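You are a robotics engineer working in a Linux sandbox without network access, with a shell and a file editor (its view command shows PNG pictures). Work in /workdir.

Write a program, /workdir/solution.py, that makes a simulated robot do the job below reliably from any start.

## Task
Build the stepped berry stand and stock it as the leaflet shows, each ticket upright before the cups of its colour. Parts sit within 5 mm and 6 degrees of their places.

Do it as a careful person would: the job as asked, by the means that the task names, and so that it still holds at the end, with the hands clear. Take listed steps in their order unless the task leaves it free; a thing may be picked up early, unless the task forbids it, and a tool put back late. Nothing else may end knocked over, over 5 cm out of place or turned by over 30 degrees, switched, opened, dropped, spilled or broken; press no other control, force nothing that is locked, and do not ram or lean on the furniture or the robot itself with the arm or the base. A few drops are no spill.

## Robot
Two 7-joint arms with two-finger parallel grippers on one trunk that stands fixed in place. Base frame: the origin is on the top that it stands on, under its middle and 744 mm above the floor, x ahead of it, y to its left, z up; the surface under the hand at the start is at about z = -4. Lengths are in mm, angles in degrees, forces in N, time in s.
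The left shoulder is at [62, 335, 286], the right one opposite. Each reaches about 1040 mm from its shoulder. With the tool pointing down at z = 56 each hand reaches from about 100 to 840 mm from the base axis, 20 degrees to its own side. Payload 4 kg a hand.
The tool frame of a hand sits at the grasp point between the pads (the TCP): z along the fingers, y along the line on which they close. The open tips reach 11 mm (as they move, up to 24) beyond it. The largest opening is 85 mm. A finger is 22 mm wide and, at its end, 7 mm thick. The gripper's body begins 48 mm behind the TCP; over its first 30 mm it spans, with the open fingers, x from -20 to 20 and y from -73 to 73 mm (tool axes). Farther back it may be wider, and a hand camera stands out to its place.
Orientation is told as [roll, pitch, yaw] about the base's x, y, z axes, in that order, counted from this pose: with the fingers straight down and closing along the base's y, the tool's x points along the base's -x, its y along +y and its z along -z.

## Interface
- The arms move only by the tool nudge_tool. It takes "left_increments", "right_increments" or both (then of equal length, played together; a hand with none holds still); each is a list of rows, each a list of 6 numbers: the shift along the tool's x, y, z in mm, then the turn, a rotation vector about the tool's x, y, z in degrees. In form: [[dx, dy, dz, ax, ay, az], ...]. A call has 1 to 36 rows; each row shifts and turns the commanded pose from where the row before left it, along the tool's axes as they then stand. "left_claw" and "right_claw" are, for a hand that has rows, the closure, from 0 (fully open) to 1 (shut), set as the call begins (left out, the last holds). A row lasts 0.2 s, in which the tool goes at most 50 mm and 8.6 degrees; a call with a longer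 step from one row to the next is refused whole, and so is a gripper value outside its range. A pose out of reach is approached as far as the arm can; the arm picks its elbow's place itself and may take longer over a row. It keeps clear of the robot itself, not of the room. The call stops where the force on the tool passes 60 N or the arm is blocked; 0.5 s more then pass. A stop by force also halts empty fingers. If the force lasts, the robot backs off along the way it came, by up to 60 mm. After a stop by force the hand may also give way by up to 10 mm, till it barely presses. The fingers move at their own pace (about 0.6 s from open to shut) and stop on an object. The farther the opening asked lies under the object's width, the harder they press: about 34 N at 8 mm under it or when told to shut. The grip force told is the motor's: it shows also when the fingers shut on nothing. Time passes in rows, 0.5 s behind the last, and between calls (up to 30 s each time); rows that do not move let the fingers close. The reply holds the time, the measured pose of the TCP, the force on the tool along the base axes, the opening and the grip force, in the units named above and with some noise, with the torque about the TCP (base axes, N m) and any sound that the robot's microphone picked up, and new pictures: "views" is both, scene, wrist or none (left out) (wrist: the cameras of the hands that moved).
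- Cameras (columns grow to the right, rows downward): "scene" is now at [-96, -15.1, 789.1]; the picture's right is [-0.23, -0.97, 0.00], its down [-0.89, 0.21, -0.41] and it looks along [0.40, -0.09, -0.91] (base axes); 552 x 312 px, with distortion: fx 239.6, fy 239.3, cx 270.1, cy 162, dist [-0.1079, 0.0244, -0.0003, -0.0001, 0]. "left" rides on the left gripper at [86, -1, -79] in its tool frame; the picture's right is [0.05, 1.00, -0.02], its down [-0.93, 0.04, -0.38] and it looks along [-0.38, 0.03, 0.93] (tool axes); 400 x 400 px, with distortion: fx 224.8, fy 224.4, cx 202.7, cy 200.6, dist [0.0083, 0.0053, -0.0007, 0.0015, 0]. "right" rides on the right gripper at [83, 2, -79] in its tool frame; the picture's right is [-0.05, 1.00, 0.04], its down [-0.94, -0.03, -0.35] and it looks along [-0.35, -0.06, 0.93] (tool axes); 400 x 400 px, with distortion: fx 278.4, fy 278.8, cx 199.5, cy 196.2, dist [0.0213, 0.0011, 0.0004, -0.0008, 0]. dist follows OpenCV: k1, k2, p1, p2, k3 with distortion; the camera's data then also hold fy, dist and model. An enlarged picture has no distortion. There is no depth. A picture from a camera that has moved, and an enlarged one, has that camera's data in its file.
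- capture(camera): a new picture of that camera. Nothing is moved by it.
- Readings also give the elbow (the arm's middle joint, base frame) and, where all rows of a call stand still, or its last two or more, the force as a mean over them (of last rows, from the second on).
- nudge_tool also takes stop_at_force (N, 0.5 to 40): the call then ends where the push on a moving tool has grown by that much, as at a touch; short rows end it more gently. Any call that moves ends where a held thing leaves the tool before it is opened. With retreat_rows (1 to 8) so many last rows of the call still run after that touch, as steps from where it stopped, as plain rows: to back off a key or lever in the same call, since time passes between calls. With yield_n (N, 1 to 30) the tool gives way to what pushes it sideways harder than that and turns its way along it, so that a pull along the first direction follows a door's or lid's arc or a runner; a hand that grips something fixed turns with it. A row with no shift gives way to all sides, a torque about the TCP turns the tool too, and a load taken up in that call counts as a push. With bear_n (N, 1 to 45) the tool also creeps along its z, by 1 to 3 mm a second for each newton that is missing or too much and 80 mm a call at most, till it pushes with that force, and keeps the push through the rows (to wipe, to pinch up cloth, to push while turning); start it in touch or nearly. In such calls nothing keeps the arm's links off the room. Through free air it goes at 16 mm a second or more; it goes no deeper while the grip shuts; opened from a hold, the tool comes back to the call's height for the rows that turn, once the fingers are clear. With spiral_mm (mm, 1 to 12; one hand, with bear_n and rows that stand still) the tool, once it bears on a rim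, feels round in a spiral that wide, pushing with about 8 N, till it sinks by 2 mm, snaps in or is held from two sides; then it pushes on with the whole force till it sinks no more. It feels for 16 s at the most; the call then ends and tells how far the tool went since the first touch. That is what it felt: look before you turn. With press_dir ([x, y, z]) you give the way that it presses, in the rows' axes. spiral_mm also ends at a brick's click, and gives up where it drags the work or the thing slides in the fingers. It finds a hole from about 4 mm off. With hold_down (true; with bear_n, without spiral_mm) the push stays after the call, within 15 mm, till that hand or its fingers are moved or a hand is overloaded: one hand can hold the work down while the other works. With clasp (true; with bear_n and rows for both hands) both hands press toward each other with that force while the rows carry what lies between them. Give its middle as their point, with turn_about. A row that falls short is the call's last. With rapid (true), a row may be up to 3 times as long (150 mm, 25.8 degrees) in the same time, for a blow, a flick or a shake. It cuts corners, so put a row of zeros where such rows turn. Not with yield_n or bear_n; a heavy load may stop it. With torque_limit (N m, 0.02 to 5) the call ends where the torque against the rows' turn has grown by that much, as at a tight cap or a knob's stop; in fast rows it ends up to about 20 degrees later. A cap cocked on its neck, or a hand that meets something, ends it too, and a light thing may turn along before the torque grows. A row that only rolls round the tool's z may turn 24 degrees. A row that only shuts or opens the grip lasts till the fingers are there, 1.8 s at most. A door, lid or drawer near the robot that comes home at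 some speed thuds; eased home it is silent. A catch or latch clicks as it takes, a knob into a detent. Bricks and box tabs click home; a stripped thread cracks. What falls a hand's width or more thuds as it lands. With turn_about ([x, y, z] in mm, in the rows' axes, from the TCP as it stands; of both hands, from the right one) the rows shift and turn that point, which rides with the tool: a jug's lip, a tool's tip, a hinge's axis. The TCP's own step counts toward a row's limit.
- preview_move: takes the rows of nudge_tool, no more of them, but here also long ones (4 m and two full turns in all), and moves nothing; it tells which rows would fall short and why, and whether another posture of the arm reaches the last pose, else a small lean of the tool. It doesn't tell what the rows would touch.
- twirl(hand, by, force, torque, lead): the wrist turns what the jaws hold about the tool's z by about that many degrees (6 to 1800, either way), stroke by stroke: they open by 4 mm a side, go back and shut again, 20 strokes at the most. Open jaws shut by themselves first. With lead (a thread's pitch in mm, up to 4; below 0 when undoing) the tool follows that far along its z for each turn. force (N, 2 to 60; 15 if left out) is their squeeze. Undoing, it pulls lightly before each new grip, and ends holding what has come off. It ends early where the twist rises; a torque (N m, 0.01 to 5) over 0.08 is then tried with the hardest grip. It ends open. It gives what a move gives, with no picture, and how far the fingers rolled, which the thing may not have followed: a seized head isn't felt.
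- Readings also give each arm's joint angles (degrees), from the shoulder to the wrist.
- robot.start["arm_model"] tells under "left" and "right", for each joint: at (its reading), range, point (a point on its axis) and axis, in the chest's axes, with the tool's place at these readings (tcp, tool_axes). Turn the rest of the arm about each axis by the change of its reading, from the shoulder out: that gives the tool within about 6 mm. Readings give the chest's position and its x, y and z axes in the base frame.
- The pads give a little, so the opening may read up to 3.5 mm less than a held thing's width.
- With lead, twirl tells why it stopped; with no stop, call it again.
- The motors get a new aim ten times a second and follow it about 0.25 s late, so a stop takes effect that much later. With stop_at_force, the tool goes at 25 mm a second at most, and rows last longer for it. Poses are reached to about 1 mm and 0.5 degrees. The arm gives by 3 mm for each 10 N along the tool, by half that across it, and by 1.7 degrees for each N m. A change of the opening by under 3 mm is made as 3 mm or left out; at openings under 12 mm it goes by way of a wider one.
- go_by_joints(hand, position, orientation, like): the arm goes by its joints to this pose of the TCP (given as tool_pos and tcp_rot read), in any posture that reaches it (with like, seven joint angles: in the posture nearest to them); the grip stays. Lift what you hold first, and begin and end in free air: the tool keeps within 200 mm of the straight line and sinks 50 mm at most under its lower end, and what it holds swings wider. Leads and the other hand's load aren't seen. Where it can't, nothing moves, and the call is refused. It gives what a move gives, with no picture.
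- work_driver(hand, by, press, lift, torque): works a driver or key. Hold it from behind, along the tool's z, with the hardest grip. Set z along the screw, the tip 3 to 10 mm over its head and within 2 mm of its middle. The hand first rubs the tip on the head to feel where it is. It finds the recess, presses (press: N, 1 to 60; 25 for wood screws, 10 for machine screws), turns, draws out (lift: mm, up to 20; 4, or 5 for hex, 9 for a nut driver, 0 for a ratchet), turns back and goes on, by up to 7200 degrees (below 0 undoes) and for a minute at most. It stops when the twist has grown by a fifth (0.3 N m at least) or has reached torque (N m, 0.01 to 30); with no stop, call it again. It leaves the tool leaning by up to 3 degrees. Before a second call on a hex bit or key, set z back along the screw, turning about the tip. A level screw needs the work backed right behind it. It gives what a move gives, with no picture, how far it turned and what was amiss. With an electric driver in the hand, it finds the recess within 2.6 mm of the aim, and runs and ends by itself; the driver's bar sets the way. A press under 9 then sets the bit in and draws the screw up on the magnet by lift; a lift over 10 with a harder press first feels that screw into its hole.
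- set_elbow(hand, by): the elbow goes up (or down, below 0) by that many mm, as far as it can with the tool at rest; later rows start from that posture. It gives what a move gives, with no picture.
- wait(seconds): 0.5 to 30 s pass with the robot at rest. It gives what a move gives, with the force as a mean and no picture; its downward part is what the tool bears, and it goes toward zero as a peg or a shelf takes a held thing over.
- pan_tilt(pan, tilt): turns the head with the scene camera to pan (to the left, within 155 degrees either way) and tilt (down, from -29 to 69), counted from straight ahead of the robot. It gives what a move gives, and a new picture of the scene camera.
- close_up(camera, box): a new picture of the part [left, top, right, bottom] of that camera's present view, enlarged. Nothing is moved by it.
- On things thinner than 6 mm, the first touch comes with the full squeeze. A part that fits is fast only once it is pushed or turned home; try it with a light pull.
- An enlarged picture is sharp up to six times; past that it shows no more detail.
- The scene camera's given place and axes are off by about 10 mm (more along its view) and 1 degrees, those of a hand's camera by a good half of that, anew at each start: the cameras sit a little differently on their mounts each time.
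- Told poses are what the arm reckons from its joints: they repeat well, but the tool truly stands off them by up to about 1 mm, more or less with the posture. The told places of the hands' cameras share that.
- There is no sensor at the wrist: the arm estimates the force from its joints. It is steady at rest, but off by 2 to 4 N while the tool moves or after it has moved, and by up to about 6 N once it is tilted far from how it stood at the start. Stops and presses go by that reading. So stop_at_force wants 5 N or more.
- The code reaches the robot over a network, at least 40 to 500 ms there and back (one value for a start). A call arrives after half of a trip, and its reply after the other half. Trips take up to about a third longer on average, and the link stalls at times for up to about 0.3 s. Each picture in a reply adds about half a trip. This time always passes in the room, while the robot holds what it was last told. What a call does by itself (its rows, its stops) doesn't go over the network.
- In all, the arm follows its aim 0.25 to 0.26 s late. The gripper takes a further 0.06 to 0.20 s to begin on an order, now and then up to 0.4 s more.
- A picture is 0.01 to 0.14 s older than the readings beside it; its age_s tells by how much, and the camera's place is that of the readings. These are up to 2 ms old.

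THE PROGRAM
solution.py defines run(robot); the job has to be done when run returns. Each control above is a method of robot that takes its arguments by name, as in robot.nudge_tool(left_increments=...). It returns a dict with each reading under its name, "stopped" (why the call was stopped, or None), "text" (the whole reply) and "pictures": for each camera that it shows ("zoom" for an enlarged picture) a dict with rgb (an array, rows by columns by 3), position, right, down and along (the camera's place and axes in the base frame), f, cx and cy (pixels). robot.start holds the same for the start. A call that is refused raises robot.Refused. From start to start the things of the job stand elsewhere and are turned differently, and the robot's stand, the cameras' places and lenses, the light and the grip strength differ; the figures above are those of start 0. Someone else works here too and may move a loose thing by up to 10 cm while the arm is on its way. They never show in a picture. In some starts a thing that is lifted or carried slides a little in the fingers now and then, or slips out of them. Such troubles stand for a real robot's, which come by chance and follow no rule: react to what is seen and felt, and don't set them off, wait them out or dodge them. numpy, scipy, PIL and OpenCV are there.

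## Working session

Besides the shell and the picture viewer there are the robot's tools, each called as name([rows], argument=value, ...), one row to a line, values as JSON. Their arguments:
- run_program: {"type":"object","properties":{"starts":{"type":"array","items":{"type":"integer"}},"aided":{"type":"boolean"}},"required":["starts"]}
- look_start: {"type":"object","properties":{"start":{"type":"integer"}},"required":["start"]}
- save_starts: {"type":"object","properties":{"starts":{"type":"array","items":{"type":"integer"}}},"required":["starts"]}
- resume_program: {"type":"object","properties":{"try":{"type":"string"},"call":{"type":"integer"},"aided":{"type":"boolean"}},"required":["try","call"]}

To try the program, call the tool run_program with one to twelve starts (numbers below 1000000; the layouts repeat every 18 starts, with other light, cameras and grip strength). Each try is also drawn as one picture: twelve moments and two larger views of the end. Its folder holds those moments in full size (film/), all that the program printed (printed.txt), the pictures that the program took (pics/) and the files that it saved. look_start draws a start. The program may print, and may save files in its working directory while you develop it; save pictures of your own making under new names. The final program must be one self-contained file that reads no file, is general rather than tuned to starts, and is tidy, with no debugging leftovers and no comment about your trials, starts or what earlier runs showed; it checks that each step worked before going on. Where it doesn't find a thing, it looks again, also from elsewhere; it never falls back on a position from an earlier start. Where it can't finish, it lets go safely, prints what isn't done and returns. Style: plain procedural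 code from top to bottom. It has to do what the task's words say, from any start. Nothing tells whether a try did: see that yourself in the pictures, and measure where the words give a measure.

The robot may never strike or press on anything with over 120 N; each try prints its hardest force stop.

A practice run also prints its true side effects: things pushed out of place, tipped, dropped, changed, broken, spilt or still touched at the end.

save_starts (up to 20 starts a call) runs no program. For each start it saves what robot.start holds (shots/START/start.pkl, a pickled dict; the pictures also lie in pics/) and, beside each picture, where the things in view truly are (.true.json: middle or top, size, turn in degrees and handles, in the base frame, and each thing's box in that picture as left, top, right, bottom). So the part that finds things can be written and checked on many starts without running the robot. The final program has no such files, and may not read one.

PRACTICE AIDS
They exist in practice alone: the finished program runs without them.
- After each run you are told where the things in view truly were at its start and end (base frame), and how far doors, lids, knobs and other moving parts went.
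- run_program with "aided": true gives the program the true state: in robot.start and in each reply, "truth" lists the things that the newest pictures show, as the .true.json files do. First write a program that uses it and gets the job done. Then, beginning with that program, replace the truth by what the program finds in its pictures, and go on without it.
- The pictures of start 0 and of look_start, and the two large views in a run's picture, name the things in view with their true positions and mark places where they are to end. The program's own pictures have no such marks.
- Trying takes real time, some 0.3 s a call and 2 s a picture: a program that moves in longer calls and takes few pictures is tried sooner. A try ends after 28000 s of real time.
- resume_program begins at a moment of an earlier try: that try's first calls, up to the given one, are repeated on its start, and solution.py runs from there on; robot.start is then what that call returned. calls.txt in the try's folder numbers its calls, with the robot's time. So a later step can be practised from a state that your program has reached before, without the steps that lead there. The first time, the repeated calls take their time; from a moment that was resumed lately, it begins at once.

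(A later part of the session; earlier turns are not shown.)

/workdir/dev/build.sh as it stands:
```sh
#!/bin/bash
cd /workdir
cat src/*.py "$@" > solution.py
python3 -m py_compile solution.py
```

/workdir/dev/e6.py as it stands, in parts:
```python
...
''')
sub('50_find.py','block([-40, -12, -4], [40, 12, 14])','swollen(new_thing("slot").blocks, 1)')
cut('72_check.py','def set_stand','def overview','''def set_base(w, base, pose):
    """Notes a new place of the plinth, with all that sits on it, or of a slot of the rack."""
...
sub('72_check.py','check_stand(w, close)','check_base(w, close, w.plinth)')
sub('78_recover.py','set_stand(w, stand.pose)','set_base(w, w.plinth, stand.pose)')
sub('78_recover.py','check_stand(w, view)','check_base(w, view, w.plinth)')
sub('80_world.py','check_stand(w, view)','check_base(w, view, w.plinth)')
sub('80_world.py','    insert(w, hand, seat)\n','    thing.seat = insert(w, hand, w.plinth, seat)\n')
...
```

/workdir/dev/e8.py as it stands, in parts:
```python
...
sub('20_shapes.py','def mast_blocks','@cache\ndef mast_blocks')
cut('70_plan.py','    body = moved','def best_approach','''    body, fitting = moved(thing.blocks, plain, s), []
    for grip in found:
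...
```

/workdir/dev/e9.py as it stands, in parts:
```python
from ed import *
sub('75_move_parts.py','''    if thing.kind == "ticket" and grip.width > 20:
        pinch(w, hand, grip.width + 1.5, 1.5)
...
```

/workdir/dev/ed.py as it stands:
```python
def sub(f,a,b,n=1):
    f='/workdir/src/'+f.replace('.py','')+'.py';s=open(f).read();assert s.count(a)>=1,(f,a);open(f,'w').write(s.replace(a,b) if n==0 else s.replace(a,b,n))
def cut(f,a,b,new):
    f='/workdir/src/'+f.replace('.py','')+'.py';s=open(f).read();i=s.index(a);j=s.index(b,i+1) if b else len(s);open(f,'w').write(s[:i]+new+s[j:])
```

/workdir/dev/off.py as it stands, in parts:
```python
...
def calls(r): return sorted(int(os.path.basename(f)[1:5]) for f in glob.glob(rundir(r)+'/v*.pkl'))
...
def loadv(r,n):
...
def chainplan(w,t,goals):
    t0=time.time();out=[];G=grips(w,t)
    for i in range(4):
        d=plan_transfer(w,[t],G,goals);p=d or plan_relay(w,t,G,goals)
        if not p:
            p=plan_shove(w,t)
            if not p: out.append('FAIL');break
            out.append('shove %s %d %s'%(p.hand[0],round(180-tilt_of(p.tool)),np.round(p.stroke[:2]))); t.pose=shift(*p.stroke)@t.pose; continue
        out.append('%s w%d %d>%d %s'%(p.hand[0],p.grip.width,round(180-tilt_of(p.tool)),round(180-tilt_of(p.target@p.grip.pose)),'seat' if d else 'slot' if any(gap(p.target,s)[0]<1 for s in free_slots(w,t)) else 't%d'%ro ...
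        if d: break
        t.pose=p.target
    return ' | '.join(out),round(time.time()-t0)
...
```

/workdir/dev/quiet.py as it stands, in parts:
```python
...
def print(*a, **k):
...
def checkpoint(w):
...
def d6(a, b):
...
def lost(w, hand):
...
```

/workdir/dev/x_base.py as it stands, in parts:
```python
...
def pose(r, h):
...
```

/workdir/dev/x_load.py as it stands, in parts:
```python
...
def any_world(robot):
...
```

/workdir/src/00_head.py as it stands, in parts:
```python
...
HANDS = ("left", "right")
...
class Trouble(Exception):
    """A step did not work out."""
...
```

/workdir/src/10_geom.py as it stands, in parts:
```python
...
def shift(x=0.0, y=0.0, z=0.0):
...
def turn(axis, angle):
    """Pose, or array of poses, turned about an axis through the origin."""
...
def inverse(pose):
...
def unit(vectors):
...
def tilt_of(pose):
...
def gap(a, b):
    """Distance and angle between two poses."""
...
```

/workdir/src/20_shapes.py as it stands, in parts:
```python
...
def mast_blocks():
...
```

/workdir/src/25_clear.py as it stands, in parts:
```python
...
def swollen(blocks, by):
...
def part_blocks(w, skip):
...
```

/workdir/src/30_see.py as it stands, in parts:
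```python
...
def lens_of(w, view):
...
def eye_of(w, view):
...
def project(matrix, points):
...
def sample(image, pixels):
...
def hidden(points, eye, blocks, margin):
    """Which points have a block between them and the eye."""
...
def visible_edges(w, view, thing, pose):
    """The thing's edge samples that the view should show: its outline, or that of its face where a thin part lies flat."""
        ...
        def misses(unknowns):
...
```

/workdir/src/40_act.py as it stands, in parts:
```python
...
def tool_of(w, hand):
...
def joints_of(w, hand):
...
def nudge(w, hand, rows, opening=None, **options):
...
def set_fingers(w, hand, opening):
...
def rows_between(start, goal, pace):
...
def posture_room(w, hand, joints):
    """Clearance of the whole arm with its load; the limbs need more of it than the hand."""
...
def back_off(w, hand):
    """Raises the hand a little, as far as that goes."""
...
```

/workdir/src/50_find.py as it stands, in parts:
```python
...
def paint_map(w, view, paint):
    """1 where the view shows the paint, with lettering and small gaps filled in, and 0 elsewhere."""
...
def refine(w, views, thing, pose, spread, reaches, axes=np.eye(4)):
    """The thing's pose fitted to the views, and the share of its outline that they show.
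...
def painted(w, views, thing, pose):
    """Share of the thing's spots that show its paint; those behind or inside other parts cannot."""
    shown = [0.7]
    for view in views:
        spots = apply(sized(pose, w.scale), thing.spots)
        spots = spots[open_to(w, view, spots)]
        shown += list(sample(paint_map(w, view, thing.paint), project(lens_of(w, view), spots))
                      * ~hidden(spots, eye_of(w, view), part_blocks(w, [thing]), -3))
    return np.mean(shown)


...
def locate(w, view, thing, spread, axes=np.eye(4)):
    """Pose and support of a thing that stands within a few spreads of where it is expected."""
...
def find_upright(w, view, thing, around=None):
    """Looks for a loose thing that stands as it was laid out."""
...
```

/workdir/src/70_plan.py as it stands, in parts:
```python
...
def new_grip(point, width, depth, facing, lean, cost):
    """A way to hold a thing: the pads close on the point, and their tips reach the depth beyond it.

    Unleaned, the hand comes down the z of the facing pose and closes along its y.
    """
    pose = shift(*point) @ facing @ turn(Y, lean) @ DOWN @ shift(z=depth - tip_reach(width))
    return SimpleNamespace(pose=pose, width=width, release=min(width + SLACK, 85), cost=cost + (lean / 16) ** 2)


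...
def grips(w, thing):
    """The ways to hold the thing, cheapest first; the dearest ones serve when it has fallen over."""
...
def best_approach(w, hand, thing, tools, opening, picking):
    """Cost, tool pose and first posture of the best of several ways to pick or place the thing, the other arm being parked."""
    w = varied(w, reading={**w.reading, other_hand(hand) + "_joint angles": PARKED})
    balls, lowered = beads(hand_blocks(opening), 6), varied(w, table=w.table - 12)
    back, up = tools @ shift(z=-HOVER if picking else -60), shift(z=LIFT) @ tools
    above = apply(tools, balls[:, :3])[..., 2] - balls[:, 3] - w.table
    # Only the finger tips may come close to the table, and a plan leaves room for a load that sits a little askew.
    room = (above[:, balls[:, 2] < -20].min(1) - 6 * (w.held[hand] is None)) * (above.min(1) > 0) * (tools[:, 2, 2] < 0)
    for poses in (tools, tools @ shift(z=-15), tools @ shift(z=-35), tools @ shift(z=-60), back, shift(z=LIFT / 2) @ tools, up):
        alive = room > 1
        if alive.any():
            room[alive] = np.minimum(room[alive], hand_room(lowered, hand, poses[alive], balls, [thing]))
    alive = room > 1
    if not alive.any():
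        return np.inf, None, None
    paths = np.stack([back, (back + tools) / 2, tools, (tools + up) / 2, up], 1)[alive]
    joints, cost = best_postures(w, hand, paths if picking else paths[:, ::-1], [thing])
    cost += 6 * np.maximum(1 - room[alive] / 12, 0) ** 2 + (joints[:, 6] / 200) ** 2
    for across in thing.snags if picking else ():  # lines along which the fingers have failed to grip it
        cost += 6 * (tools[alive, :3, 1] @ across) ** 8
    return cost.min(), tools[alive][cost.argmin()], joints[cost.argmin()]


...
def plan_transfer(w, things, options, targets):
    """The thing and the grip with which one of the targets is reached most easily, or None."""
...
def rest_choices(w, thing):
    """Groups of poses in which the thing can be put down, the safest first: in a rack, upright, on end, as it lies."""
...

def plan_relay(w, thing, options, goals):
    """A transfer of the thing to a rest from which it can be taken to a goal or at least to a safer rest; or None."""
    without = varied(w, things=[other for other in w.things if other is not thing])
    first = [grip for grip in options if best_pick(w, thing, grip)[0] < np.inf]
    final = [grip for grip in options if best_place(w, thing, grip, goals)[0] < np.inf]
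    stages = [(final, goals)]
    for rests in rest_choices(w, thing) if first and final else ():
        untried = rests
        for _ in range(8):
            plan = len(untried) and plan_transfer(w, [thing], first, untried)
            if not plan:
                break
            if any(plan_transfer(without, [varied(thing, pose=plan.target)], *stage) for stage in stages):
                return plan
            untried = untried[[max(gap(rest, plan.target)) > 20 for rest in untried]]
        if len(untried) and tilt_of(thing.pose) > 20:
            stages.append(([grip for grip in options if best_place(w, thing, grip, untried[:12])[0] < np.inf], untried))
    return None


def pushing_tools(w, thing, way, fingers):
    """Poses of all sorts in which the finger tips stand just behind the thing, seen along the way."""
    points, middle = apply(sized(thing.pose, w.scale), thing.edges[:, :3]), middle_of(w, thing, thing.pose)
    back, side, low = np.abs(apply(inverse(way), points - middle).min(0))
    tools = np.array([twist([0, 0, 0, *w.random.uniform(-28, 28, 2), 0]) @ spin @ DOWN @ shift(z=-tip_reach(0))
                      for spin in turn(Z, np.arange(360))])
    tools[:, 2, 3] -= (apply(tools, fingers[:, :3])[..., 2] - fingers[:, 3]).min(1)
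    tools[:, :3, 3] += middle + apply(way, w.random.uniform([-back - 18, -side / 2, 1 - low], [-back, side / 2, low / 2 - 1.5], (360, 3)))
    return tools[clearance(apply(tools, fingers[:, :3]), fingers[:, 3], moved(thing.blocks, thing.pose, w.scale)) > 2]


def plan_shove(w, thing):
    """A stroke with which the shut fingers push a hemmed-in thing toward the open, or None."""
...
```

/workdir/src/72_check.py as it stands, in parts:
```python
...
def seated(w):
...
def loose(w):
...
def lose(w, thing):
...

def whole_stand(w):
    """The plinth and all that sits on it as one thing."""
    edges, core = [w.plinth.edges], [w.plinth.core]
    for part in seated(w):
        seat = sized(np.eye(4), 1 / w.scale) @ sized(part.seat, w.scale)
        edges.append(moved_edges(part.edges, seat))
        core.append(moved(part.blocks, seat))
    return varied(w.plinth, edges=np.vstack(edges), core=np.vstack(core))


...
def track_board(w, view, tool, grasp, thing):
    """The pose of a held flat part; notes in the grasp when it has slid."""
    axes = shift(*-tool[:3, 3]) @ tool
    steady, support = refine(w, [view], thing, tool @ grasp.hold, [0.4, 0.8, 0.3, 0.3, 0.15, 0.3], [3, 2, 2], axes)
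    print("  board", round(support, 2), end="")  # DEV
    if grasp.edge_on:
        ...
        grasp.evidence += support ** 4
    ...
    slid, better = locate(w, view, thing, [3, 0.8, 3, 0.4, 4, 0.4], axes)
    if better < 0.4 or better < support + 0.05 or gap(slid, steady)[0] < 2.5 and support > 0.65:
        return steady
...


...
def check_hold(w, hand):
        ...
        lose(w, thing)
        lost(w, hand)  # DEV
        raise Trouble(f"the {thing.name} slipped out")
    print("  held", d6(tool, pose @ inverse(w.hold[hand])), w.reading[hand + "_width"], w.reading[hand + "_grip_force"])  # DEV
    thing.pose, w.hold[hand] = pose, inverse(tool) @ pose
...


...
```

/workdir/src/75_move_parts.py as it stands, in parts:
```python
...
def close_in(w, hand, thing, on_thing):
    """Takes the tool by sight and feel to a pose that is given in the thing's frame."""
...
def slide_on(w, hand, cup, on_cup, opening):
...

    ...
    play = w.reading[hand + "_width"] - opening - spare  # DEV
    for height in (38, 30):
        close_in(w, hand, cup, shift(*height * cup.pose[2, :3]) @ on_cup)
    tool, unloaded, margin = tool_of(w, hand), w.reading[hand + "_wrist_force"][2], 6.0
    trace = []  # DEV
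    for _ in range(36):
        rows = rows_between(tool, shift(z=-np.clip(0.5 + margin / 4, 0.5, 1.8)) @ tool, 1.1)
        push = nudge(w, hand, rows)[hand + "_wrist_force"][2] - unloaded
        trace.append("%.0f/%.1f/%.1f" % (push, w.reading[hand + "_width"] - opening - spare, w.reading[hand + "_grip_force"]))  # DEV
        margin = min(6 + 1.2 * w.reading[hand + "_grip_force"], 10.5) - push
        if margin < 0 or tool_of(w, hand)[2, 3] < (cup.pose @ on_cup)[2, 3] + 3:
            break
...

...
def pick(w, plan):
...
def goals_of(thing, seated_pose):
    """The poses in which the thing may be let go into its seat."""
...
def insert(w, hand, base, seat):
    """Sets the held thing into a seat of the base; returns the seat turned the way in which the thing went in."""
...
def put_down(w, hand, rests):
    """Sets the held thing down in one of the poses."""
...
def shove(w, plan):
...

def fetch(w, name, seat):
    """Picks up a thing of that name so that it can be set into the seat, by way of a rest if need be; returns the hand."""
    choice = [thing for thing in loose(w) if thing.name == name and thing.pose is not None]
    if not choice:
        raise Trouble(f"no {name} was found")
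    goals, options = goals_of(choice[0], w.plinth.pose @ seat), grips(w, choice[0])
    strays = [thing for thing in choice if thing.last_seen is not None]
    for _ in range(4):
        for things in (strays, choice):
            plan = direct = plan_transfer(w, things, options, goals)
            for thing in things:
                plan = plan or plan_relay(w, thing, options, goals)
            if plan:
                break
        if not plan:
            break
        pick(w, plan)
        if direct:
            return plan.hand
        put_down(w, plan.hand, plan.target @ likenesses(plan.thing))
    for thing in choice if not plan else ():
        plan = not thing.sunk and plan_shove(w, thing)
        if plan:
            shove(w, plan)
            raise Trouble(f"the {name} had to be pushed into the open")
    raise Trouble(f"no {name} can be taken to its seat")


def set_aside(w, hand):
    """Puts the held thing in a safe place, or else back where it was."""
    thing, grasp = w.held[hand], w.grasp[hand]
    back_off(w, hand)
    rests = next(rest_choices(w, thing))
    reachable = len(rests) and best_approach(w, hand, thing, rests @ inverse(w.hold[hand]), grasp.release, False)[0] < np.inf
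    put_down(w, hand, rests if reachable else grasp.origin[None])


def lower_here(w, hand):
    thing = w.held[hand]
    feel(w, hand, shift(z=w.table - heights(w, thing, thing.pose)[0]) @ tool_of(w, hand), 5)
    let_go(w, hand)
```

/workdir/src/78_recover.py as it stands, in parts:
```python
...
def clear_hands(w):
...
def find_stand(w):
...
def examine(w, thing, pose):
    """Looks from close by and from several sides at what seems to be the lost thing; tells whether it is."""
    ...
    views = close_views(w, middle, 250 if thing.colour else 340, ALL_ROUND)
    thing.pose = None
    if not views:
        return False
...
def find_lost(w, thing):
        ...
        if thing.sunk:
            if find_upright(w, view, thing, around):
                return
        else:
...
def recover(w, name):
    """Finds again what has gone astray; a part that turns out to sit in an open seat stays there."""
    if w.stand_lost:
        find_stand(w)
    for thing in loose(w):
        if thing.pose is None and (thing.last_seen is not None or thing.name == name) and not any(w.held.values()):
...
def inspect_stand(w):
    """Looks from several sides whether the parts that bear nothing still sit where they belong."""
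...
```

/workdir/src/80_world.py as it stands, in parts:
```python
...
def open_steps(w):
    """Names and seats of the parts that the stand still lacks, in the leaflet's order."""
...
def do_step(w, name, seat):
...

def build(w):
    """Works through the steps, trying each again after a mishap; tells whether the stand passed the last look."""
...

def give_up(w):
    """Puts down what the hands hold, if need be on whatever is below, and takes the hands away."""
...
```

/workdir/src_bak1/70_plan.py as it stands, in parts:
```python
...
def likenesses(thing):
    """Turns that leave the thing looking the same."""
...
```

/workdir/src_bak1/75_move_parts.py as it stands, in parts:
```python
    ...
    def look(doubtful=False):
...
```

View /workdir/pics/a.png

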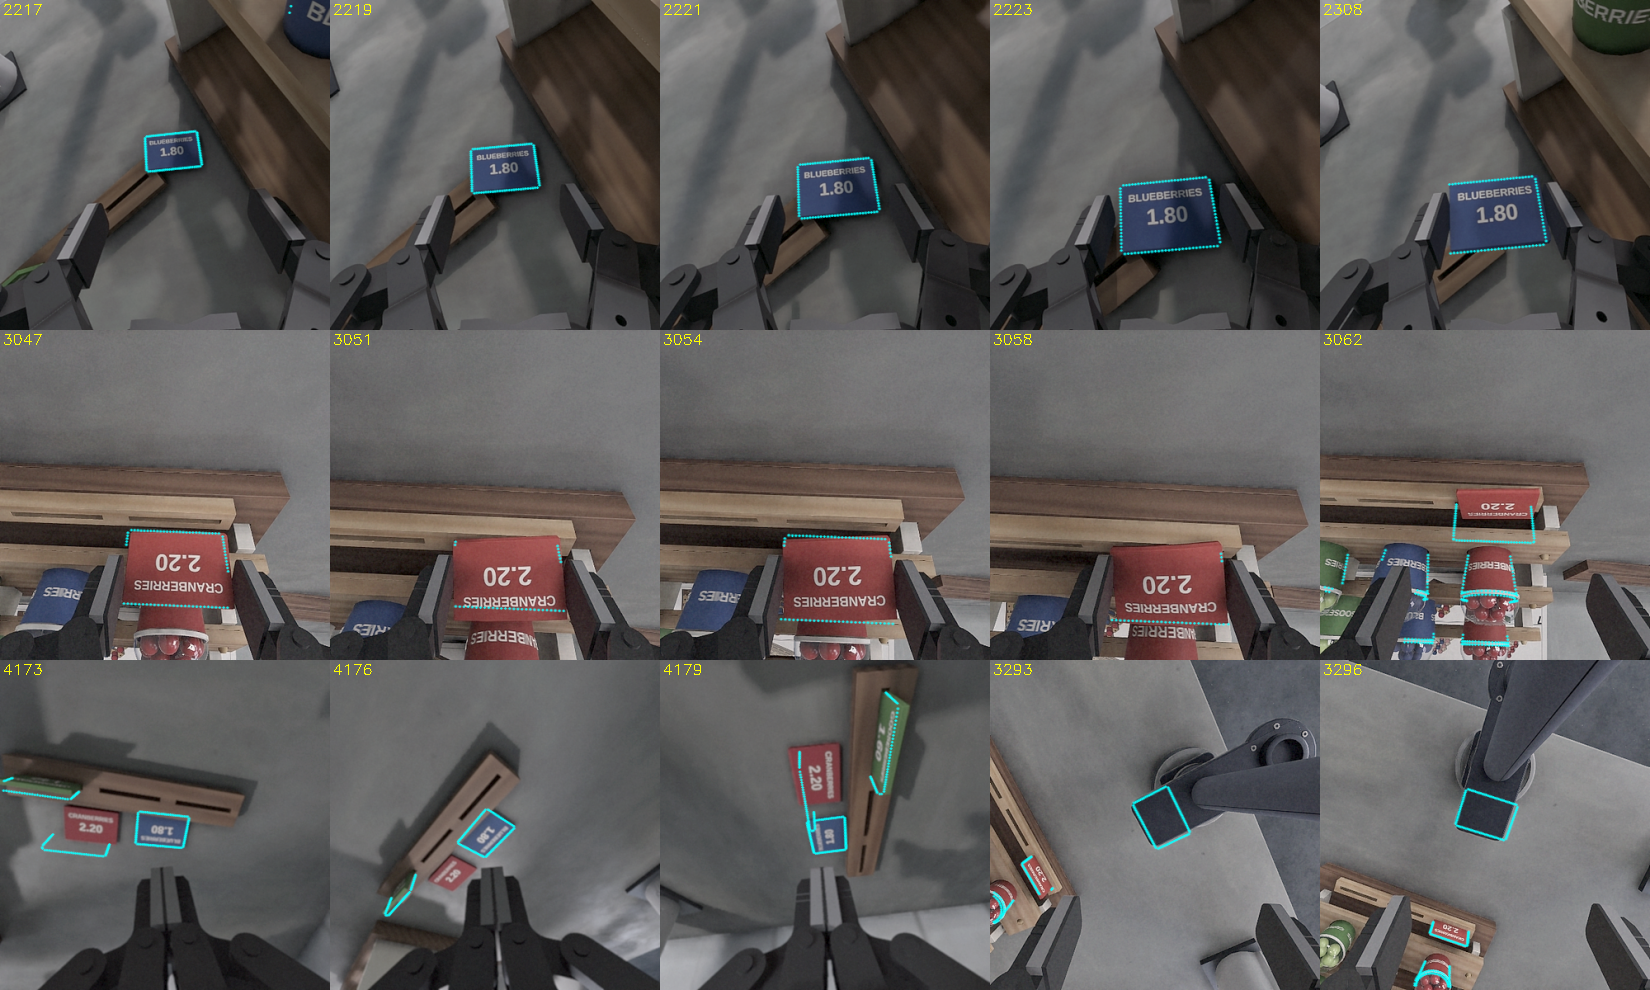

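```bash
cd /workdir && python3 - <<'E'
import sys; sys.path.insert(0,'dev')
from ed import *
sub('50_find.py','''those behind or inside other parts cannot."""
    shown = [0.7]
''','''those behind other parts or on the robot's mast cannot."""
    shown, blocks = [0.7], np.vstack([part_blocks(w, [thing]), swollen(mast_blocks()[1:-1], 14)])
''')
sub('50_find.py','''        shown += list(sample(paint_map(w, view, thing.paint), project(lens_of(w, view), spots))
                      * ~hidden(spots, eye_of(w, view), part_blocks(w, [thing]), -3))
''','''        paint = sample(paint_map(w, view, thing.paint), project(lens_of(w, view), spots))
        shown += list(paint * ~hidden(spots, eye_of(w, view), blocks, -3))
''')
# slide direction
sub('75_move_parts.py','''    for height in (38, 30):
        close_in(w, hand, cup, shift(*height * cup.pose[2, :3]) @ on_cup)
    tool, unloaded, margin = tool_of(w, hand), w.reading[hand + "_wrist_force"][2], 6.0
''','''    up = Z if tilt_of(cup.pose) < 45 else unit(cup.pose[2, :3] - on_cup[:3, 1] * (cup.pose @ on_cup)[2, 1])
    for height in (38, 30):
        close_in(w, hand, cup, shift(*height * up) @ on_cup)
    tool, up, unloaded, margin = tool_of(w, hand), cup.pose[:3, :3] @ up, np.array(w.reading[hand + "_wrist_force"]), 6.0
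''')
sub('75_move_parts.py','''shift(z=-np.clip(0.5 + margin / 4, 0.5, 1.8)) @ tool, 1.1)
        push = nudge(w, hand, rows)[hand + "_wrist_force"][2] - unloaded
''','''shift(*-up * np.clip(0.5 + margin / 4, 0.5, 1.8)) @ tool, 1.1)
        push = (nudge(w, hand, rows)[hand + "_wrist_force"] - unloaded) @ up
''')
sub('75_move_parts.py','''tool_of(w, hand)[2, 3] < (cup.pose @ on_cup)[2, 3] + 3:''','''(tool_of(w, hand) - cup.pose @ on_cup)[:3, 3] @ up < 3:''')
sub('70_plan.py','''    for across in thing.snags if picking''','''    cost += 15 * np.abs(tools[alive, 2, 1]) * (thing.kind == "cup")
    for across in thing.snags if picking''')
sub('70_plan.py','''width=width, release=min''','''width=width, lean=lean, release=min''')
sub('70_plan.py','''def plan_relay(w, thing, options, goals):''','''def seating(options):
    """The grips that serve at the stand, where a steep one would put the camera behind a tread."""
    return [grip for grip in options if abs(grip.lean) <= 60]


def plan_relay(w, thing, options, goals, choices):''')
sub('70_plan.py','''    final = [grip for grip in options if''','''    final = [grip for grip in seating(options) if''')
sub('70_plan.py','''for rests in rest_choices(w, thing) if first''','''for rests in choices if first''')
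sub('70_plan.py','''def pushing_tools(''','''def plan_fetch(w, things, options, goals):
    """A transfer of one of the things to a goal or to a rest on its way; a fallen cup or ticket is best stood up first."""
    plan = None
    for thing in things:
        if thing.colour and tilt_of(thing.pose) > 10:
            plan = plan or plan_relay(w, thing, options, goals, [next(rest_choices(w, thing))])
    plan = plan or plan_transfer(w, things, seating(options), goals)
    for thing in things:
        plan = plan or plan_relay(w, thing, options, goals, rest_choices(w, thing))
    return plan


def pushing_tools(''')
cut('75_move_parts.py','def fetch(','def lower_here','''def fetch(w, name, seat):
    """Picks up a thing of that name so that it can be set into the seat, by way of a rest if need be; returns the hand."""
    choice = [thing for thing in loose(w) if thing.name == name and thing.pose is not None]
    if not choice:
        raise Trouble(f"no {name} was found")
    goals, options = goals_of(choice[0], w.plinth.pose @ seat), grips(w, choice[0])
    strays = [thing for thing in choice if thing.last_seen is not None]
    for _ in range(4):
        plan = plan_fetch(w, strays, options, goals) or plan_fetch(w, choice, options, goals)
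        if not plan:
            break
        try:
            pick(w, plan)
        except Trouble:
            doubt(w, plan.thing)
            raise
        if gap(plan.target, goals[0])[0] < 1:
            return plan.hand
        put_down(w, plan.hand, plan.target @ likenesses(plan.thing))
    for thing in choice if not plan else ():
        plan = not thing.sunk and plan_shove(w, thing)
        if plan:
            shove(w, plan)
            raise Trouble(f"the {name} had to be pushed into the open")
    for thing in strays:
        lose(w, thing)
    raise Trouble(f"no {name} can be taken to its seat")


def set_aside(w, hand):
    """Puts the held thing in a safe place, or else lets it go just above where it was."""
    thing, grasp = w.held[hand], w.grasp[hand]
    back_off(w, hand)
    for rests in rest_choices(w, thing):
        if len(rests) and best_approach(w, hand, thing, rests @ inverse(w.hold[hand]), grasp.release, False)[0] < np.inf:
            put_down(w, hand, rests)
            return
    put_down(w, hand, shift(z=6) @ grasp.origin[None])
    lose(w, thing)


''')
sub('72_check.py','''def whole_stand(''','''def doubt(w, thing):
    """After a failed pick, a thing is looked at anew if it has fallen over or has been missed again and again."""
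    if thing.pose is not None and not any(w.held.values()):
        if tilt_of(thing.pose) > 10 or sum(thing.misses.values()) % 3 == 0:
            lose(w, thing)


def whole_stand(''')
sub('72_check.py','''        lost(w, hand)  # DEV
''','''        lost(w, hand)  # DEV
        set_fingers(w, hand, grasp.release)
''')
sub('78_recover.py','''    thing.pose = None
    if not views:''','''    thing.pose, thing.sunk = None, 0
    if not views:''')
sub('78_recover.py','''            if find_upright(w, view, thing, around):
''','''            if find_upright(w, view, thing, around) and examine(w, thing, thing.pose):
''')
E
dev/build.sh dev/quiet.py; python3 dev/lint.py | grep undef; cat > /tmp/t1.py <<'E'
exec(open('/workdir/dev/off.py').read())
for r,a,b in (('061_start110',2859,3243),('061_start125',2300,2400),('057_start115',1041,1400)):
  for n in [c for c in calls(r) if a<c<b]:
    w,v=loadv(r,n)
    for h in HANDS:
        t=w.held[h]
        if t and v.camera==h and not w.grasp[h].edge_on:
            g=w.grasp[h]; tool=tool_of(w,h); axes=shift(*-tool[:3,3])@tool
            if 'o' not in dir() or not np.allclose(o,g.origin): o=g.origin; h0=g.hold; print('new')
            t.pose=tool@h0
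            s=refine(w,[v],t,t.pose,[0.4,0.8,0.3,0.3,0.15,0.3],[3,2,2],axes); l=locate(w,v,t,[3,0.8,3,0.4,4,0.4],axes)
            print(n,round(s[1],2),len(visible_edges(w,v,t,t.pose)),round(l[1],2),d6(tool,l[0]@inverse(h0))[[0,2,4]].round(1),round(t.pose[2,3]))
print(loadv('061_start120',4173)[0].reading['left_width'],loadv('061_start120',4173)[0].reading['right_width'],loadv('061_start120',4173)[1].camera)
E
python3 /tmp/t1.py
```

```text
new
2955 0.43 65 0.91 [-9.1  6.1  3.6] 81
2959 0.88 65 1.0 [-2.7  3.7 -1.4] 79
2961 0.84 67 0.93 [-5.3  7.1 -2.2] 29
new
3040 0.68 71 0.68 [ 0.2  0.9 -0.9] 70
3044 0.45 73 0.64 [-0.5  1.3 -2.2] 92
3047 0.61 72 0.62 [-0.3 -0.2 -0.3] 35
3051 0.06 36 0.56 [-4.4 -9.4 12.4] 15
3054 0.1 72 0.43 [ -3.7 -10.2  11.9] 28
3058 0.17 42 0.71 [ 1.7 -5.3 13.9] 11
new
3145 0.97 63 0.97 [ 0.4  0.4 -0.5] 98
3150 0.65 64 0.98 [ 1.5  0.  -1.1] 68
3152 0.56 64 1.0 [ 1.2  1.  -2.6] 22
new
3228 1.0 75 1.0 [-0.8  0.4  0.9] 64
3232 0.62 76 0.86 [ 2.5  2.1 -3.9] 92
3235 0.64 76 0.99 [ 2.5  1.5 -3.8] 35
3239 0.35 44 1.0 [ 0.7  2.3 -1. ] 17
new
2308 0.76 76 0.88 [  9.3  -2.2 -14.3] 82
2318 0.78 76 0.78 [-0.1  0.3  0.6] 157
2328 0.78 76 0.87 [  9.   -1.9 -13.8] 232
2337 0.78 76 0.88 [  9.   -1.9 -13.9] 232
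2346 0.8 76 0.8 [0.1 0.2 0.7] 232
2355 0.78 76 0.87 [  8.9  -1.8 -13.6] 232
2364 0.78 76 0.87 [  8.8  -1.7 -13.5] 232
2373 0.75 76 0.88 [  9.   -1.8 -13.7] 232
2382 0.76 76 0.87 [  9.   -1.9 -13.8] 232
2391 0.8 76 0.88 [  8.9  -1.8 -13.6] 232
new
1158 0.43 72 1.0 [ 3.5  0.  -0.2] 83
1162 0.28 71 0.99 [ 4.1 -0.3 -0.3] 68
1164 0.21 71 1.0 [ 3.4  0.1 -0.5] 23
new
1186 0.47 66 1.0 [ 3.5  1.2 -3.1] 63
1191 0.61 71 1.0 [-0.  -0.   1.8] 68
1193 0.8 71 1.0 [ 0.1 -0.2  1.4] 22
new
1263 0.49 75 0.96 [ 0.2  1.7 -4.4] 71
1268 0.53 75 0.83 [-0.5  1.2 -3.4] 94
1271 0.41 75 0.8 [-1.2  1.2 -2.3] 37
1275 0.15 39 0.7 [-0.6 -1.6  0.5] 18
85.2 0.0 right
```

```bash
cd /workdir && python3 - <<'E'
import sys; sys.path.insert(0,'dev')
from ed import *
sub('72_check.py','''    if better < 0.4 or better''','''    needed = 0.93 if thing.kind == "ticket" and support > 0.3 else 0.4  # a ticket's face looks much the same when it is swung
    if better < needed or better''')
cut('80_world.py','def build(w):','def give_up','''def regroup(w, failures):
    """Frees the hands after a mishap, and looks the stand over when mishaps keep coming."""
    clear_hands(w)
    if w.stand_lost:
        find_stand(w)
    for hand in HANDS:
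        if w.held[hand] and failures > 1:
            set_aside(w, hand)
    if failures % 3 == 0 and seated(w):
        inspect_stand(w)


def build(w):
    """Works through the steps, trying each again after a mishap; tells whether the stand passed the last look."""
    failures, most_seated = 0, 0
    while failures < 14:
        checkpoint(w)  # DEV
        try:
            if failures:
                regroup(w, failures)
            if open_steps(w):
                recover(w, open_steps(w)[0][0])
            if open_steps(w):
                do_step(w, *open_steps(w)[0])
            if len(seated(w)) > most_seated:
                failures, most_seated = 0, len(seated(w))
            if not open_steps(w):
                inspect_stand(w)
                if not open_steps(w):
                    return True
                failures += 1
        except Trouble as trouble:
            print(f"TROUBLE: {trouble}.")
            failures += 1
    return False


''')
sub('78_recover.py','''    if w.stand_lost:
        find_stand(w)
    for thing in loose(w):''','''    for thing in loose(w):''')
s=open('dev/off.py').read()
s=s.replace("d=plan_transfer(w,[t],G,goals);p=d or plan_relay(w,t,G,goals)","p=plan_fetch(w,[t],G,goals);d=p and gap(p.target,goals[0])[0]<1")
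open('dev/off.py','w').write(s)
E
dev/build.sh dev/quiet.py; (python3 dev/fall.py cup 0 1 2 3 4 5 6 7 8 9 10 11 12 13 > /tmp/a.txt & python3 dev/fall.py ticket 0 1 2 3 4 5 6 7 8 9 10 11 > /tmp/b.txt; wait); cut -d' ' -f1,3- /tmp/a.txt /tmp/b.txt | sed 's/  */ /g'
```

```text
Still running in the background as job /tmp/bash_jobs.1000/470a8221d2c3 (pid 18886).
```

```bash
cd /workdir && cat > dev/x_drop.py <<'E'
_travel = travel
_dropped = {}
def travel(w, hand, goal):
    t = w.held[hand]
    if t and t.colour and id(t) not in _dropped:
        _dropped[id(t)] = 1
        if len(_dropped) - 1 in w.victims:
            share = min(w.random.uniform(0.0, 1.1), 1)
            j = joints_of(w, hand) + (goal - joints_of(w, hand)) * share
            if posture_room(w, hand, j[None])[0] > 15: _travel(w, hand, j)
            print('DROP', t.name, tool_of(w, hand)[:3, 3])
            wd, tool = w.reading[hand + '_width'], tool_of(w, hand)
            to = shift(*unit(w.random.normal(size=2)) * 40, 15) @ tool @ turn(Y, w.random.uniform(-12, 12))
            nudge(w, hand, rows_between(tool, to, 13), wd + 25)
            set_fingers(w, hand, wd - 3 if t.kind == 'cup' else 0)
            raise Trouble('left the tool')
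    _travel(w, hand, goal)
def run(robot):
    w = any_world(robot); w.random = np.random.default_rng(int(abs(w.mount['left'][0, 3]) * 1000) + SEED); clear_hands(w)
    w.victims = list(w.random.choice(9, NCUP, replace=False)) + list(9 + w.random.choice(3, NTICKET, replace=False))
    ok = build(w)
    if not ok: give_up(w)
    builtins.print(ok, len(open_steps(w)))
SEED, NCUP, NTICKET = 1, 3, 2
E
```

```text
(no output)
```

```bash
cat /tmp/bash_jobs.1000/470a8221d2c3/stdout /tmp/bash_jobs.1000/470a8221d2c3/stderr
```

```text
0 [ 455. -352.] - cl7 r w49 50>32 t0 | l w49 24>24 seat 24
1 [ 260. -517.] - cl45 r w45 58>24 t0 | l w45 24>24 seat 18
2 [ 349. -549.] - cl39 r w49 14>68 t0 | r w49 24>24 seat 16
3 [ 215. -416.] - cl200 r w49 58>24 t0 | l w49 24>24 seat 20
4 [ 137. -258.] - cl17 r w49 36>36 t82 | r w49 34>48 t0 | l w49 24>24 seat 70
5 [ 364. -383.] - cl60 l w45 34>48 t0 | l w45 24>24 seat 19
6 [ 135. -395.] - cl14 r w45 37>36 t82 | r w45 24>58 t0 | l w45 24>24 seat 60
7 [481. -28.] - cl38 r w48 50>32 t0 | r w48 24>24 seat 24
8 [ 310. -500.] T cl1 shove r 20 [-29. -8.] | r w51 52>32 t0 | r w51 24>24 seat 43
9 [468. -14.] - cl18 r w48 34>48 t0 | r w48 24>24 seat 20
10 [ 459. -137.] T cl1 l w47 20>0 t82 | r w47 50>32 t0 | r w47 24>24 seat 64
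11 [197. -75.] - cl49 r w47 35>48 t0 | l w47 24>24 seat 19
12 [ 379. -407.] - cl1 l w50 20>82 t0 | r w50 24>24 seat 16
13 [ 411. -349.] - cl200 r w44 42>40 t0 | r w44 24>24 seat 18
0 [193. 31.] - cl11 l w59 12>66 t12 | l w4 27>24 slot | r w4 12>12 seat 34
1 [ 354. -131.] - cl14 l w39 0>0 t90 | r w55 12>66 t12 | l w3 12>0 slot | r w3 12>12 seat 94
2 [ 495. -155.] - cl12 r w55 24>54 t12 | l w3 12>0 slot | r w3 12>12 seat 31
3 [ 301. -217.] - cl2 l w42 0>0 t90 | l w59 12>66 t12 | l w4 27>24 slot | r w4 12>12 seat 73
4 [149. -23.] - cl52 l w42 0>0 t90 | r w59 12>78 seat 63
5 [ 322. -529.] - cl24 r w59 12>66 t12 | r w4 17>12 slot | r w4 24>24 seat 31
6 [ 520. -430.] - cl27 r w57 12>66 t12 | r w4 27>24 slot | r w4 24>24 seat 33
7 [ 468. -643.] - cl30 r w59 24>66 seat 12
8 [ 255. -307.] - cl7 l w37 0>0 t90 | r w52 12>78 seat 52
9 [ 302. -279.] - cl30 l w38 0>0 t90 | r w53 24>54 t12 | r w3 17>12 slot | r w3 12>12 seat 80
10 [359. -59.] - cl4 l w55 12>12 t90 | r w55 12>66 t12 | l w3 12>0 slot | r w3 12>12 seat 68
11 [ 241. -178.] - cl200 l w55 24>66 slot | l w3 12>12 seat 7
```

```bash
cd /workdir && python3 - <<'E'
import sys; sys.path.insert(0,'dev')
from ed import *
sub('75_move_parts.py','''    for _ in range(4):
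        plan = plan_fetch''','''    for _ in range(6):
        plan = plan_fetch''')
E
sed -i 's/^SEED, NCUP.*/SEED, NCUP, NTICKET = 1, 3, 2/' dev/x_drop.py; dev/build.sh dev/quiet.py dev/x_load.py dev/x_drop.py; sed -i 's/while failures < 14/while failures < 8/' solution.py; python3 dev/lint.py | grep undef
```

```text
(no output)
```

run_program(starts=[115,119,124,81], aided=true)

```text
start 115: the program ran to its end; ended at 2753 s after 1566 calls; force stops 0; side effects: none; picture: runs/062_start115/film.png
truly, at the start (base frame, mm): grooved plinth middle [368.0, -36.0, 8.0], turned -97.0 degrees; stepped side middle [560.0, 278.0, 58.0], turned 63.0 degrees; stepped side middle [608.0, 254.0, 58.0], turned 63.0 degrees; cup tread middle [201.0, 293.0, -3.0], turned 81.0 degrees; cup tread middle [319.0, 358.0, -3.0], turned -102.0 degrees; cup tread middle [445.0, 294.0, -3.0], turned -105.0 degrees; cranberry cup middle [177.0, -87.0, 26.0], turned 75.0 degrees; cranberry cup middle [353.0, -294.0, 26.0], turned -91.0 degrees; cranberry cup middle [265.0, -329.0, 26.0], turned 169.0 degrees; cranberry ticket middle [439.0, -354.0, 16.0], turned -98.0 degrees; blueberry cup middle [531.0, -306.0, 26.0], turned 112.0 degrees; blueberry cup middle [609.0, -430.0, 26.0], turned 5.0 degrees; blueberry cup middle [174.0, -217.0, 26.0], turned 99.0 degrees; blueberry ticket middle [427.0, -433.0, 16.0], turned 82.0 degrees; gooseberry cup middle [147.0, 110.0, 26.0], turned -50.0 degrees; gooseberry cup middle [154.0, -368.0, 26.0], turned 163.0 degrees
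truly, at the end (base frame, mm): grooved plinth middle [368.0, -36.0, 8.0], turned -97.0 degrees; stepped side middle [363.0, -170.0, 58.0], turned -7.0 degrees; stepped side middle [396.0, 94.0, 58.0], turned -7.0 degrees; cup tread middle [450.0, -46.0, 110.0], turned 83.0 degrees; cup tread middle [379.0, -38.0, 76.0], turned -97.0 degrees; cup tread middle [310.0, -29.0, 41.0], turned 83.0 degrees; cranberry cup middle [390.0, 40.0, 109.0], turned 88.0 degrees; cranberry cup middle [319.0, 51.0, 74.0], turned -139.0 degrees; cranberry cup middle [460.0, 32.0, 143.0], turned -148.0 degrees; cranberry ticket middle [262.0, 56.0, 35.0], turned 83.0 degrees; blueberry cup middle [378.0, -38.0, 109.0], turned 97.0 degrees; blueberry cup middle [450.0, -46.0, 143.0], turned -33.0 degrees; blueberry cup middle [309.0, -28.0, 74.0], turned -157.0 degrees; blueberry ticket middle [250.0, -22.0, 35.0], turned -97.0 degrees; gooseberry cup middle [300.0, -108.0, 74.0], turned -136.0 degrees; gooseberry cup middle [441.0, -124.0, 143.0], turned -115.0 degrees
True 0

start 119: the program ran to its end; ended at 2523 s after 1682 calls; force stops 0; side effects: none; picture: runs/062_start119/film.png
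truly, at the start (base frame, mm): grooved plinth middle [374.0, 53.0, 16.0], turned -93.0 degrees; stepped side middle [582.0, 306.0, 60.0], turned 59.0 degrees; stepped side middle [623.0, 281.0, 60.0], turned 59.0 degrees; cup tread middle [236.0, 362.0, 6.0], turned -109.0 degrees; cup tread middle [388.0, 347.0, 6.0], turned -100.0 degrees; cup tread middle [482.0, 354.0, 6.0], turned -98.0 degrees; cranberry cup middle [183.0, 77.0, 31.0], turned -113.0 degrees; cranberry cup middle [506.0, -227.0, 31.0], turned -33.0 degrees; cranberry cup middle [186.0, -325.0, 31.0], turned -126.0 degrees; cranberry ticket middle [430.0, -301.0, 23.0], turned -100.0 degrees; blueberry cup middle [267.0, -184.0, 31.0], turned -115.0 degrees; blueberry cup middle [560.0, -334.0, 31.0], turned 47.0 degrees; blueberry cup middle [178.0, -466.0, 31.0], turned -53.0 degrees; blueberry ticket middle [417.0, -372.0, 23.0], turned 80.0 degrees; gooseberry cup middle [128.0, -223.0, 31.0], turned 66.0 degrees; gooseberry cup middle [525.0, -67.0, 31.0], turned 157.0 degrees
truly, at the end (base frame, mm): grooved plinth middle [375.0, 52.0, 16.0], turned -93.0 degrees; stepped side middle [380.0, -68.0, 60.0], turned -3.0 degrees; stepped side middle [391.0, 172.0, 60.0], turned -3.0 degrees; cup tread middle [450.0, 49.0, 107.0], turned -93.0 degrees; cup tread middle [386.0, 52.0, 76.0], turned -92.0 degrees; cup tread middle [322.0, 56.0, 46.0], turned 87.0 degrees; cranberry cup middle [390.0, 123.0, 106.0], turned -146.0 degrees; cranberry cup middle [325.0, 127.0, 75.0], turned -70.0 degrees; cranberry cup middle [454.0, 120.0, 137.0], turned -155.0 degrees; cranberry ticket middle [274.0, 130.0, 40.0], turned -93.0 degrees; blueberry cup middle [322.0, 55.0, 75.0], turned 109.0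 degrees; blueberry cup middle [386.0, 51.0, 106.0], turned 31.0 degrees; blueberry cup middle [451.0, 48.0, 137.0], turned -35.0 degrees; blueberry ticket middle [269.0, 57.0, 40.0], turned -93.0 degrees; gooseberry cup middle [319.0, -17.0, 75.0], turned -61.0 degrees; gooseberry cup middle [447.0, -23.0, 137.0], turned 45.0 degrees
True 0

start 124: the program ran to its end; ended at 3622 s after 2450 calls; force stops 0; side effects: none; picture: runs/062_start124/film.png
truly, at the start (base frame, mm): grooved plinth middle [370.0, -90.0, 14.0], turned -98.0 degrees; stepped side middle [480.0, 193.0, 58.0], turned 73.0 degrees; stepped side middle [526.0, 179.0, 58.0], turned 73.0 degrees; cup tread middle [166.0, 105.0, 3.0], turned -83.0 degrees; cup tread middle [248.0, 241.0, 3.0], turned -95.0 degrees; cup tread middle [345.0, 262.0, 3.0], turned -94.0 degrees; cranberry cup middle [639.0, -342.0, 29.0], turned -46.0 degrees; cranberry cup middle [370.0, -373.0, 29.0], turned 46.0 degrees; cranberry cup middle [125.0, -71.0, 29.0], turned 34.0 degrees; cranberry ticket middle [471.0, -375.0, 20.0], turned -89.0 degrees; blueberry cup middle [605.0, -419.0, 29.0], turned 111.0 degrees; blueberry cup middle [269.0, -303.0, 29.0], turned 172.0 degrees; blueberry ticket middle [472.0, -446.0, 20.0], turned -89.0 degrees; gooseberry cup middle [181.0, -295.0, 29.0], turned -164.0 degrees; gooseberry cup middle [250.0, -426.0, 29.0], turned -126.0 degrees; gooseberry cup middle [27.0, -208.0, 29.0], turned 80.0 degrees
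truly, at the end (base frame, mm): grooved plinth middle [370.0, -90.0, 14.0], turned -98.0 degrees; stepped side middle [365.0, -210.0, 58.0], turned -8.0 degrees; stepped side middle [398.0, 26.0, 58.0], turned -8.0 degrees; cup tread middle [444.0, -101.0, 104.0], turned -98.0 degrees; cup tread middle [381.0, -92.0, 74.0], turned -98.0 degrees; cup tread middle [318.0, -84.0, 43.0], turned -98.0 degrees; cranberry cup middle [454.0, -31.0, 134.0], turned 79.0 degrees; cranberry cup middle [328.0, -12.0, 72.0], turned 130.0 degrees; cranberry cup middle [392.0, -21.0, 103.0], turned -64.0 degrees; cranberry ticket middle [276.0, -6.0, 38.0], turned 82.0 degrees; blueberry cup middle [382.0, -93.0, 103.0], turned 104.0 degrees; blueberry cup middle [446.0, -100.0, 134.0], turned -128.0 degrees; blueberry cup middle [318.0, -83.0, 72.0], turned -5.0 degrees; blueberry ticket middle [266.0, -77.0, 38.0], turned 83.0 degrees; gooseberry cup middle [308.0, -154.0, 72.0], turned 41.0 degrees; gooseberry cup middle [370.0, -163.0, 103.0], turned 153.0 degrees
True 0

start 81: the program ran to its end; ended at 3709 s after 2182 calls; force stops 0; side effects: none; picture: runs/062_start81/film.png
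truly, at the start (base frame, mm): grooved plinth middle [294.0, 150.0, 14.0], turned -90.0 degrees; stepped side middle [496.0, 464.0, 61.0], turned 102.0 degrees; stepped side middle [545.0, 474.0, 61.0], turned 102.0 degrees; cup tread middle [118.0, 518.0, 4.0], turned -139.0 degrees; cup tread middle [286.0, 525.0, 4.0], turned -93.0 degrees; cup tread middle [387.0, 523.0, 4.0], turned -99.0 degrees; cranberry cup middle [123.0, 87.0, 30.0], turned -117.0 degrees; cranberry cup middle [217.0, -112.0, 30.0], turned -162.0 degrees; cranberry cup middle [567.0, -165.0, 30.0], turned -98.0 degrees; cranberry ticket middle [416.0, -132.0, 21.0], turned -91.0 degrees; blueberry cup middle [307.0, -75.0, 30.0], turned -162.0 degrees; blueberry cup middle [530.0, -277.0, 30.0], turned -33.0 degrees; blueberry cup middle [212.0, -281.0, 30.0], turned -98.0 degrees; blueberry ticket middle [417.0, -58.0, 21.0], turned 89.0 degrees; gooseberry cup middle [247.0, -216.0, 30.0], turned -10.0 degrees; gooseberry cup middle [524.0, -39.0, 30.0], turned -6.0 degrees
truly, at the end (base frame, mm): grooved plinth middle [294.0, 150.0, 14.0], turned -90.0 degrees; stepped side middle [304.0, 26.0, 61.0], turned 0.0 degrees; stepped side middle [305.0, 274.0, 61.0], turned 0.0 degrees; cup tread middle [370.0, 149.0, 109.0], turned 90.0 degrees; cup tread middle [305.0, 150.0, 77.0], turned 90.0 degrees; cup tread middle [238.0, 150.0, 45.0], turned 90.0 degrees; cranberry cup middle [303.0, 224.0, 108.0], turned -150.0 degrees; cranberry cup middle [370.0, 223.0, 140.0], turned -97.0 degrees; cranberry cup middle [240.0, 225.0, 76.0], turned -146.0 degrees; cranberry ticket middle [374.0, -32.0, -1.0], turned -106.0 degrees; blueberry cup middle [304.0, 150.0, 108.0], turned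 132.0 degrees; blueberry cup middle [239.0, 151.0, 76.0], turned 133.0 degrees; blueberry cup middle [371.0, 149.0, 140.0], turned -168.0 degrees; blueberry ticket middle [417.0, -58.0, 21.0], turned 89.0 degrees; gooseberry cup middle [370.0, 75.0, 140.0], turned 37.0 degrees; gooseberry cup middle [239.0, 77.0, 76.0], turned 127.0 degrees
False 3
```

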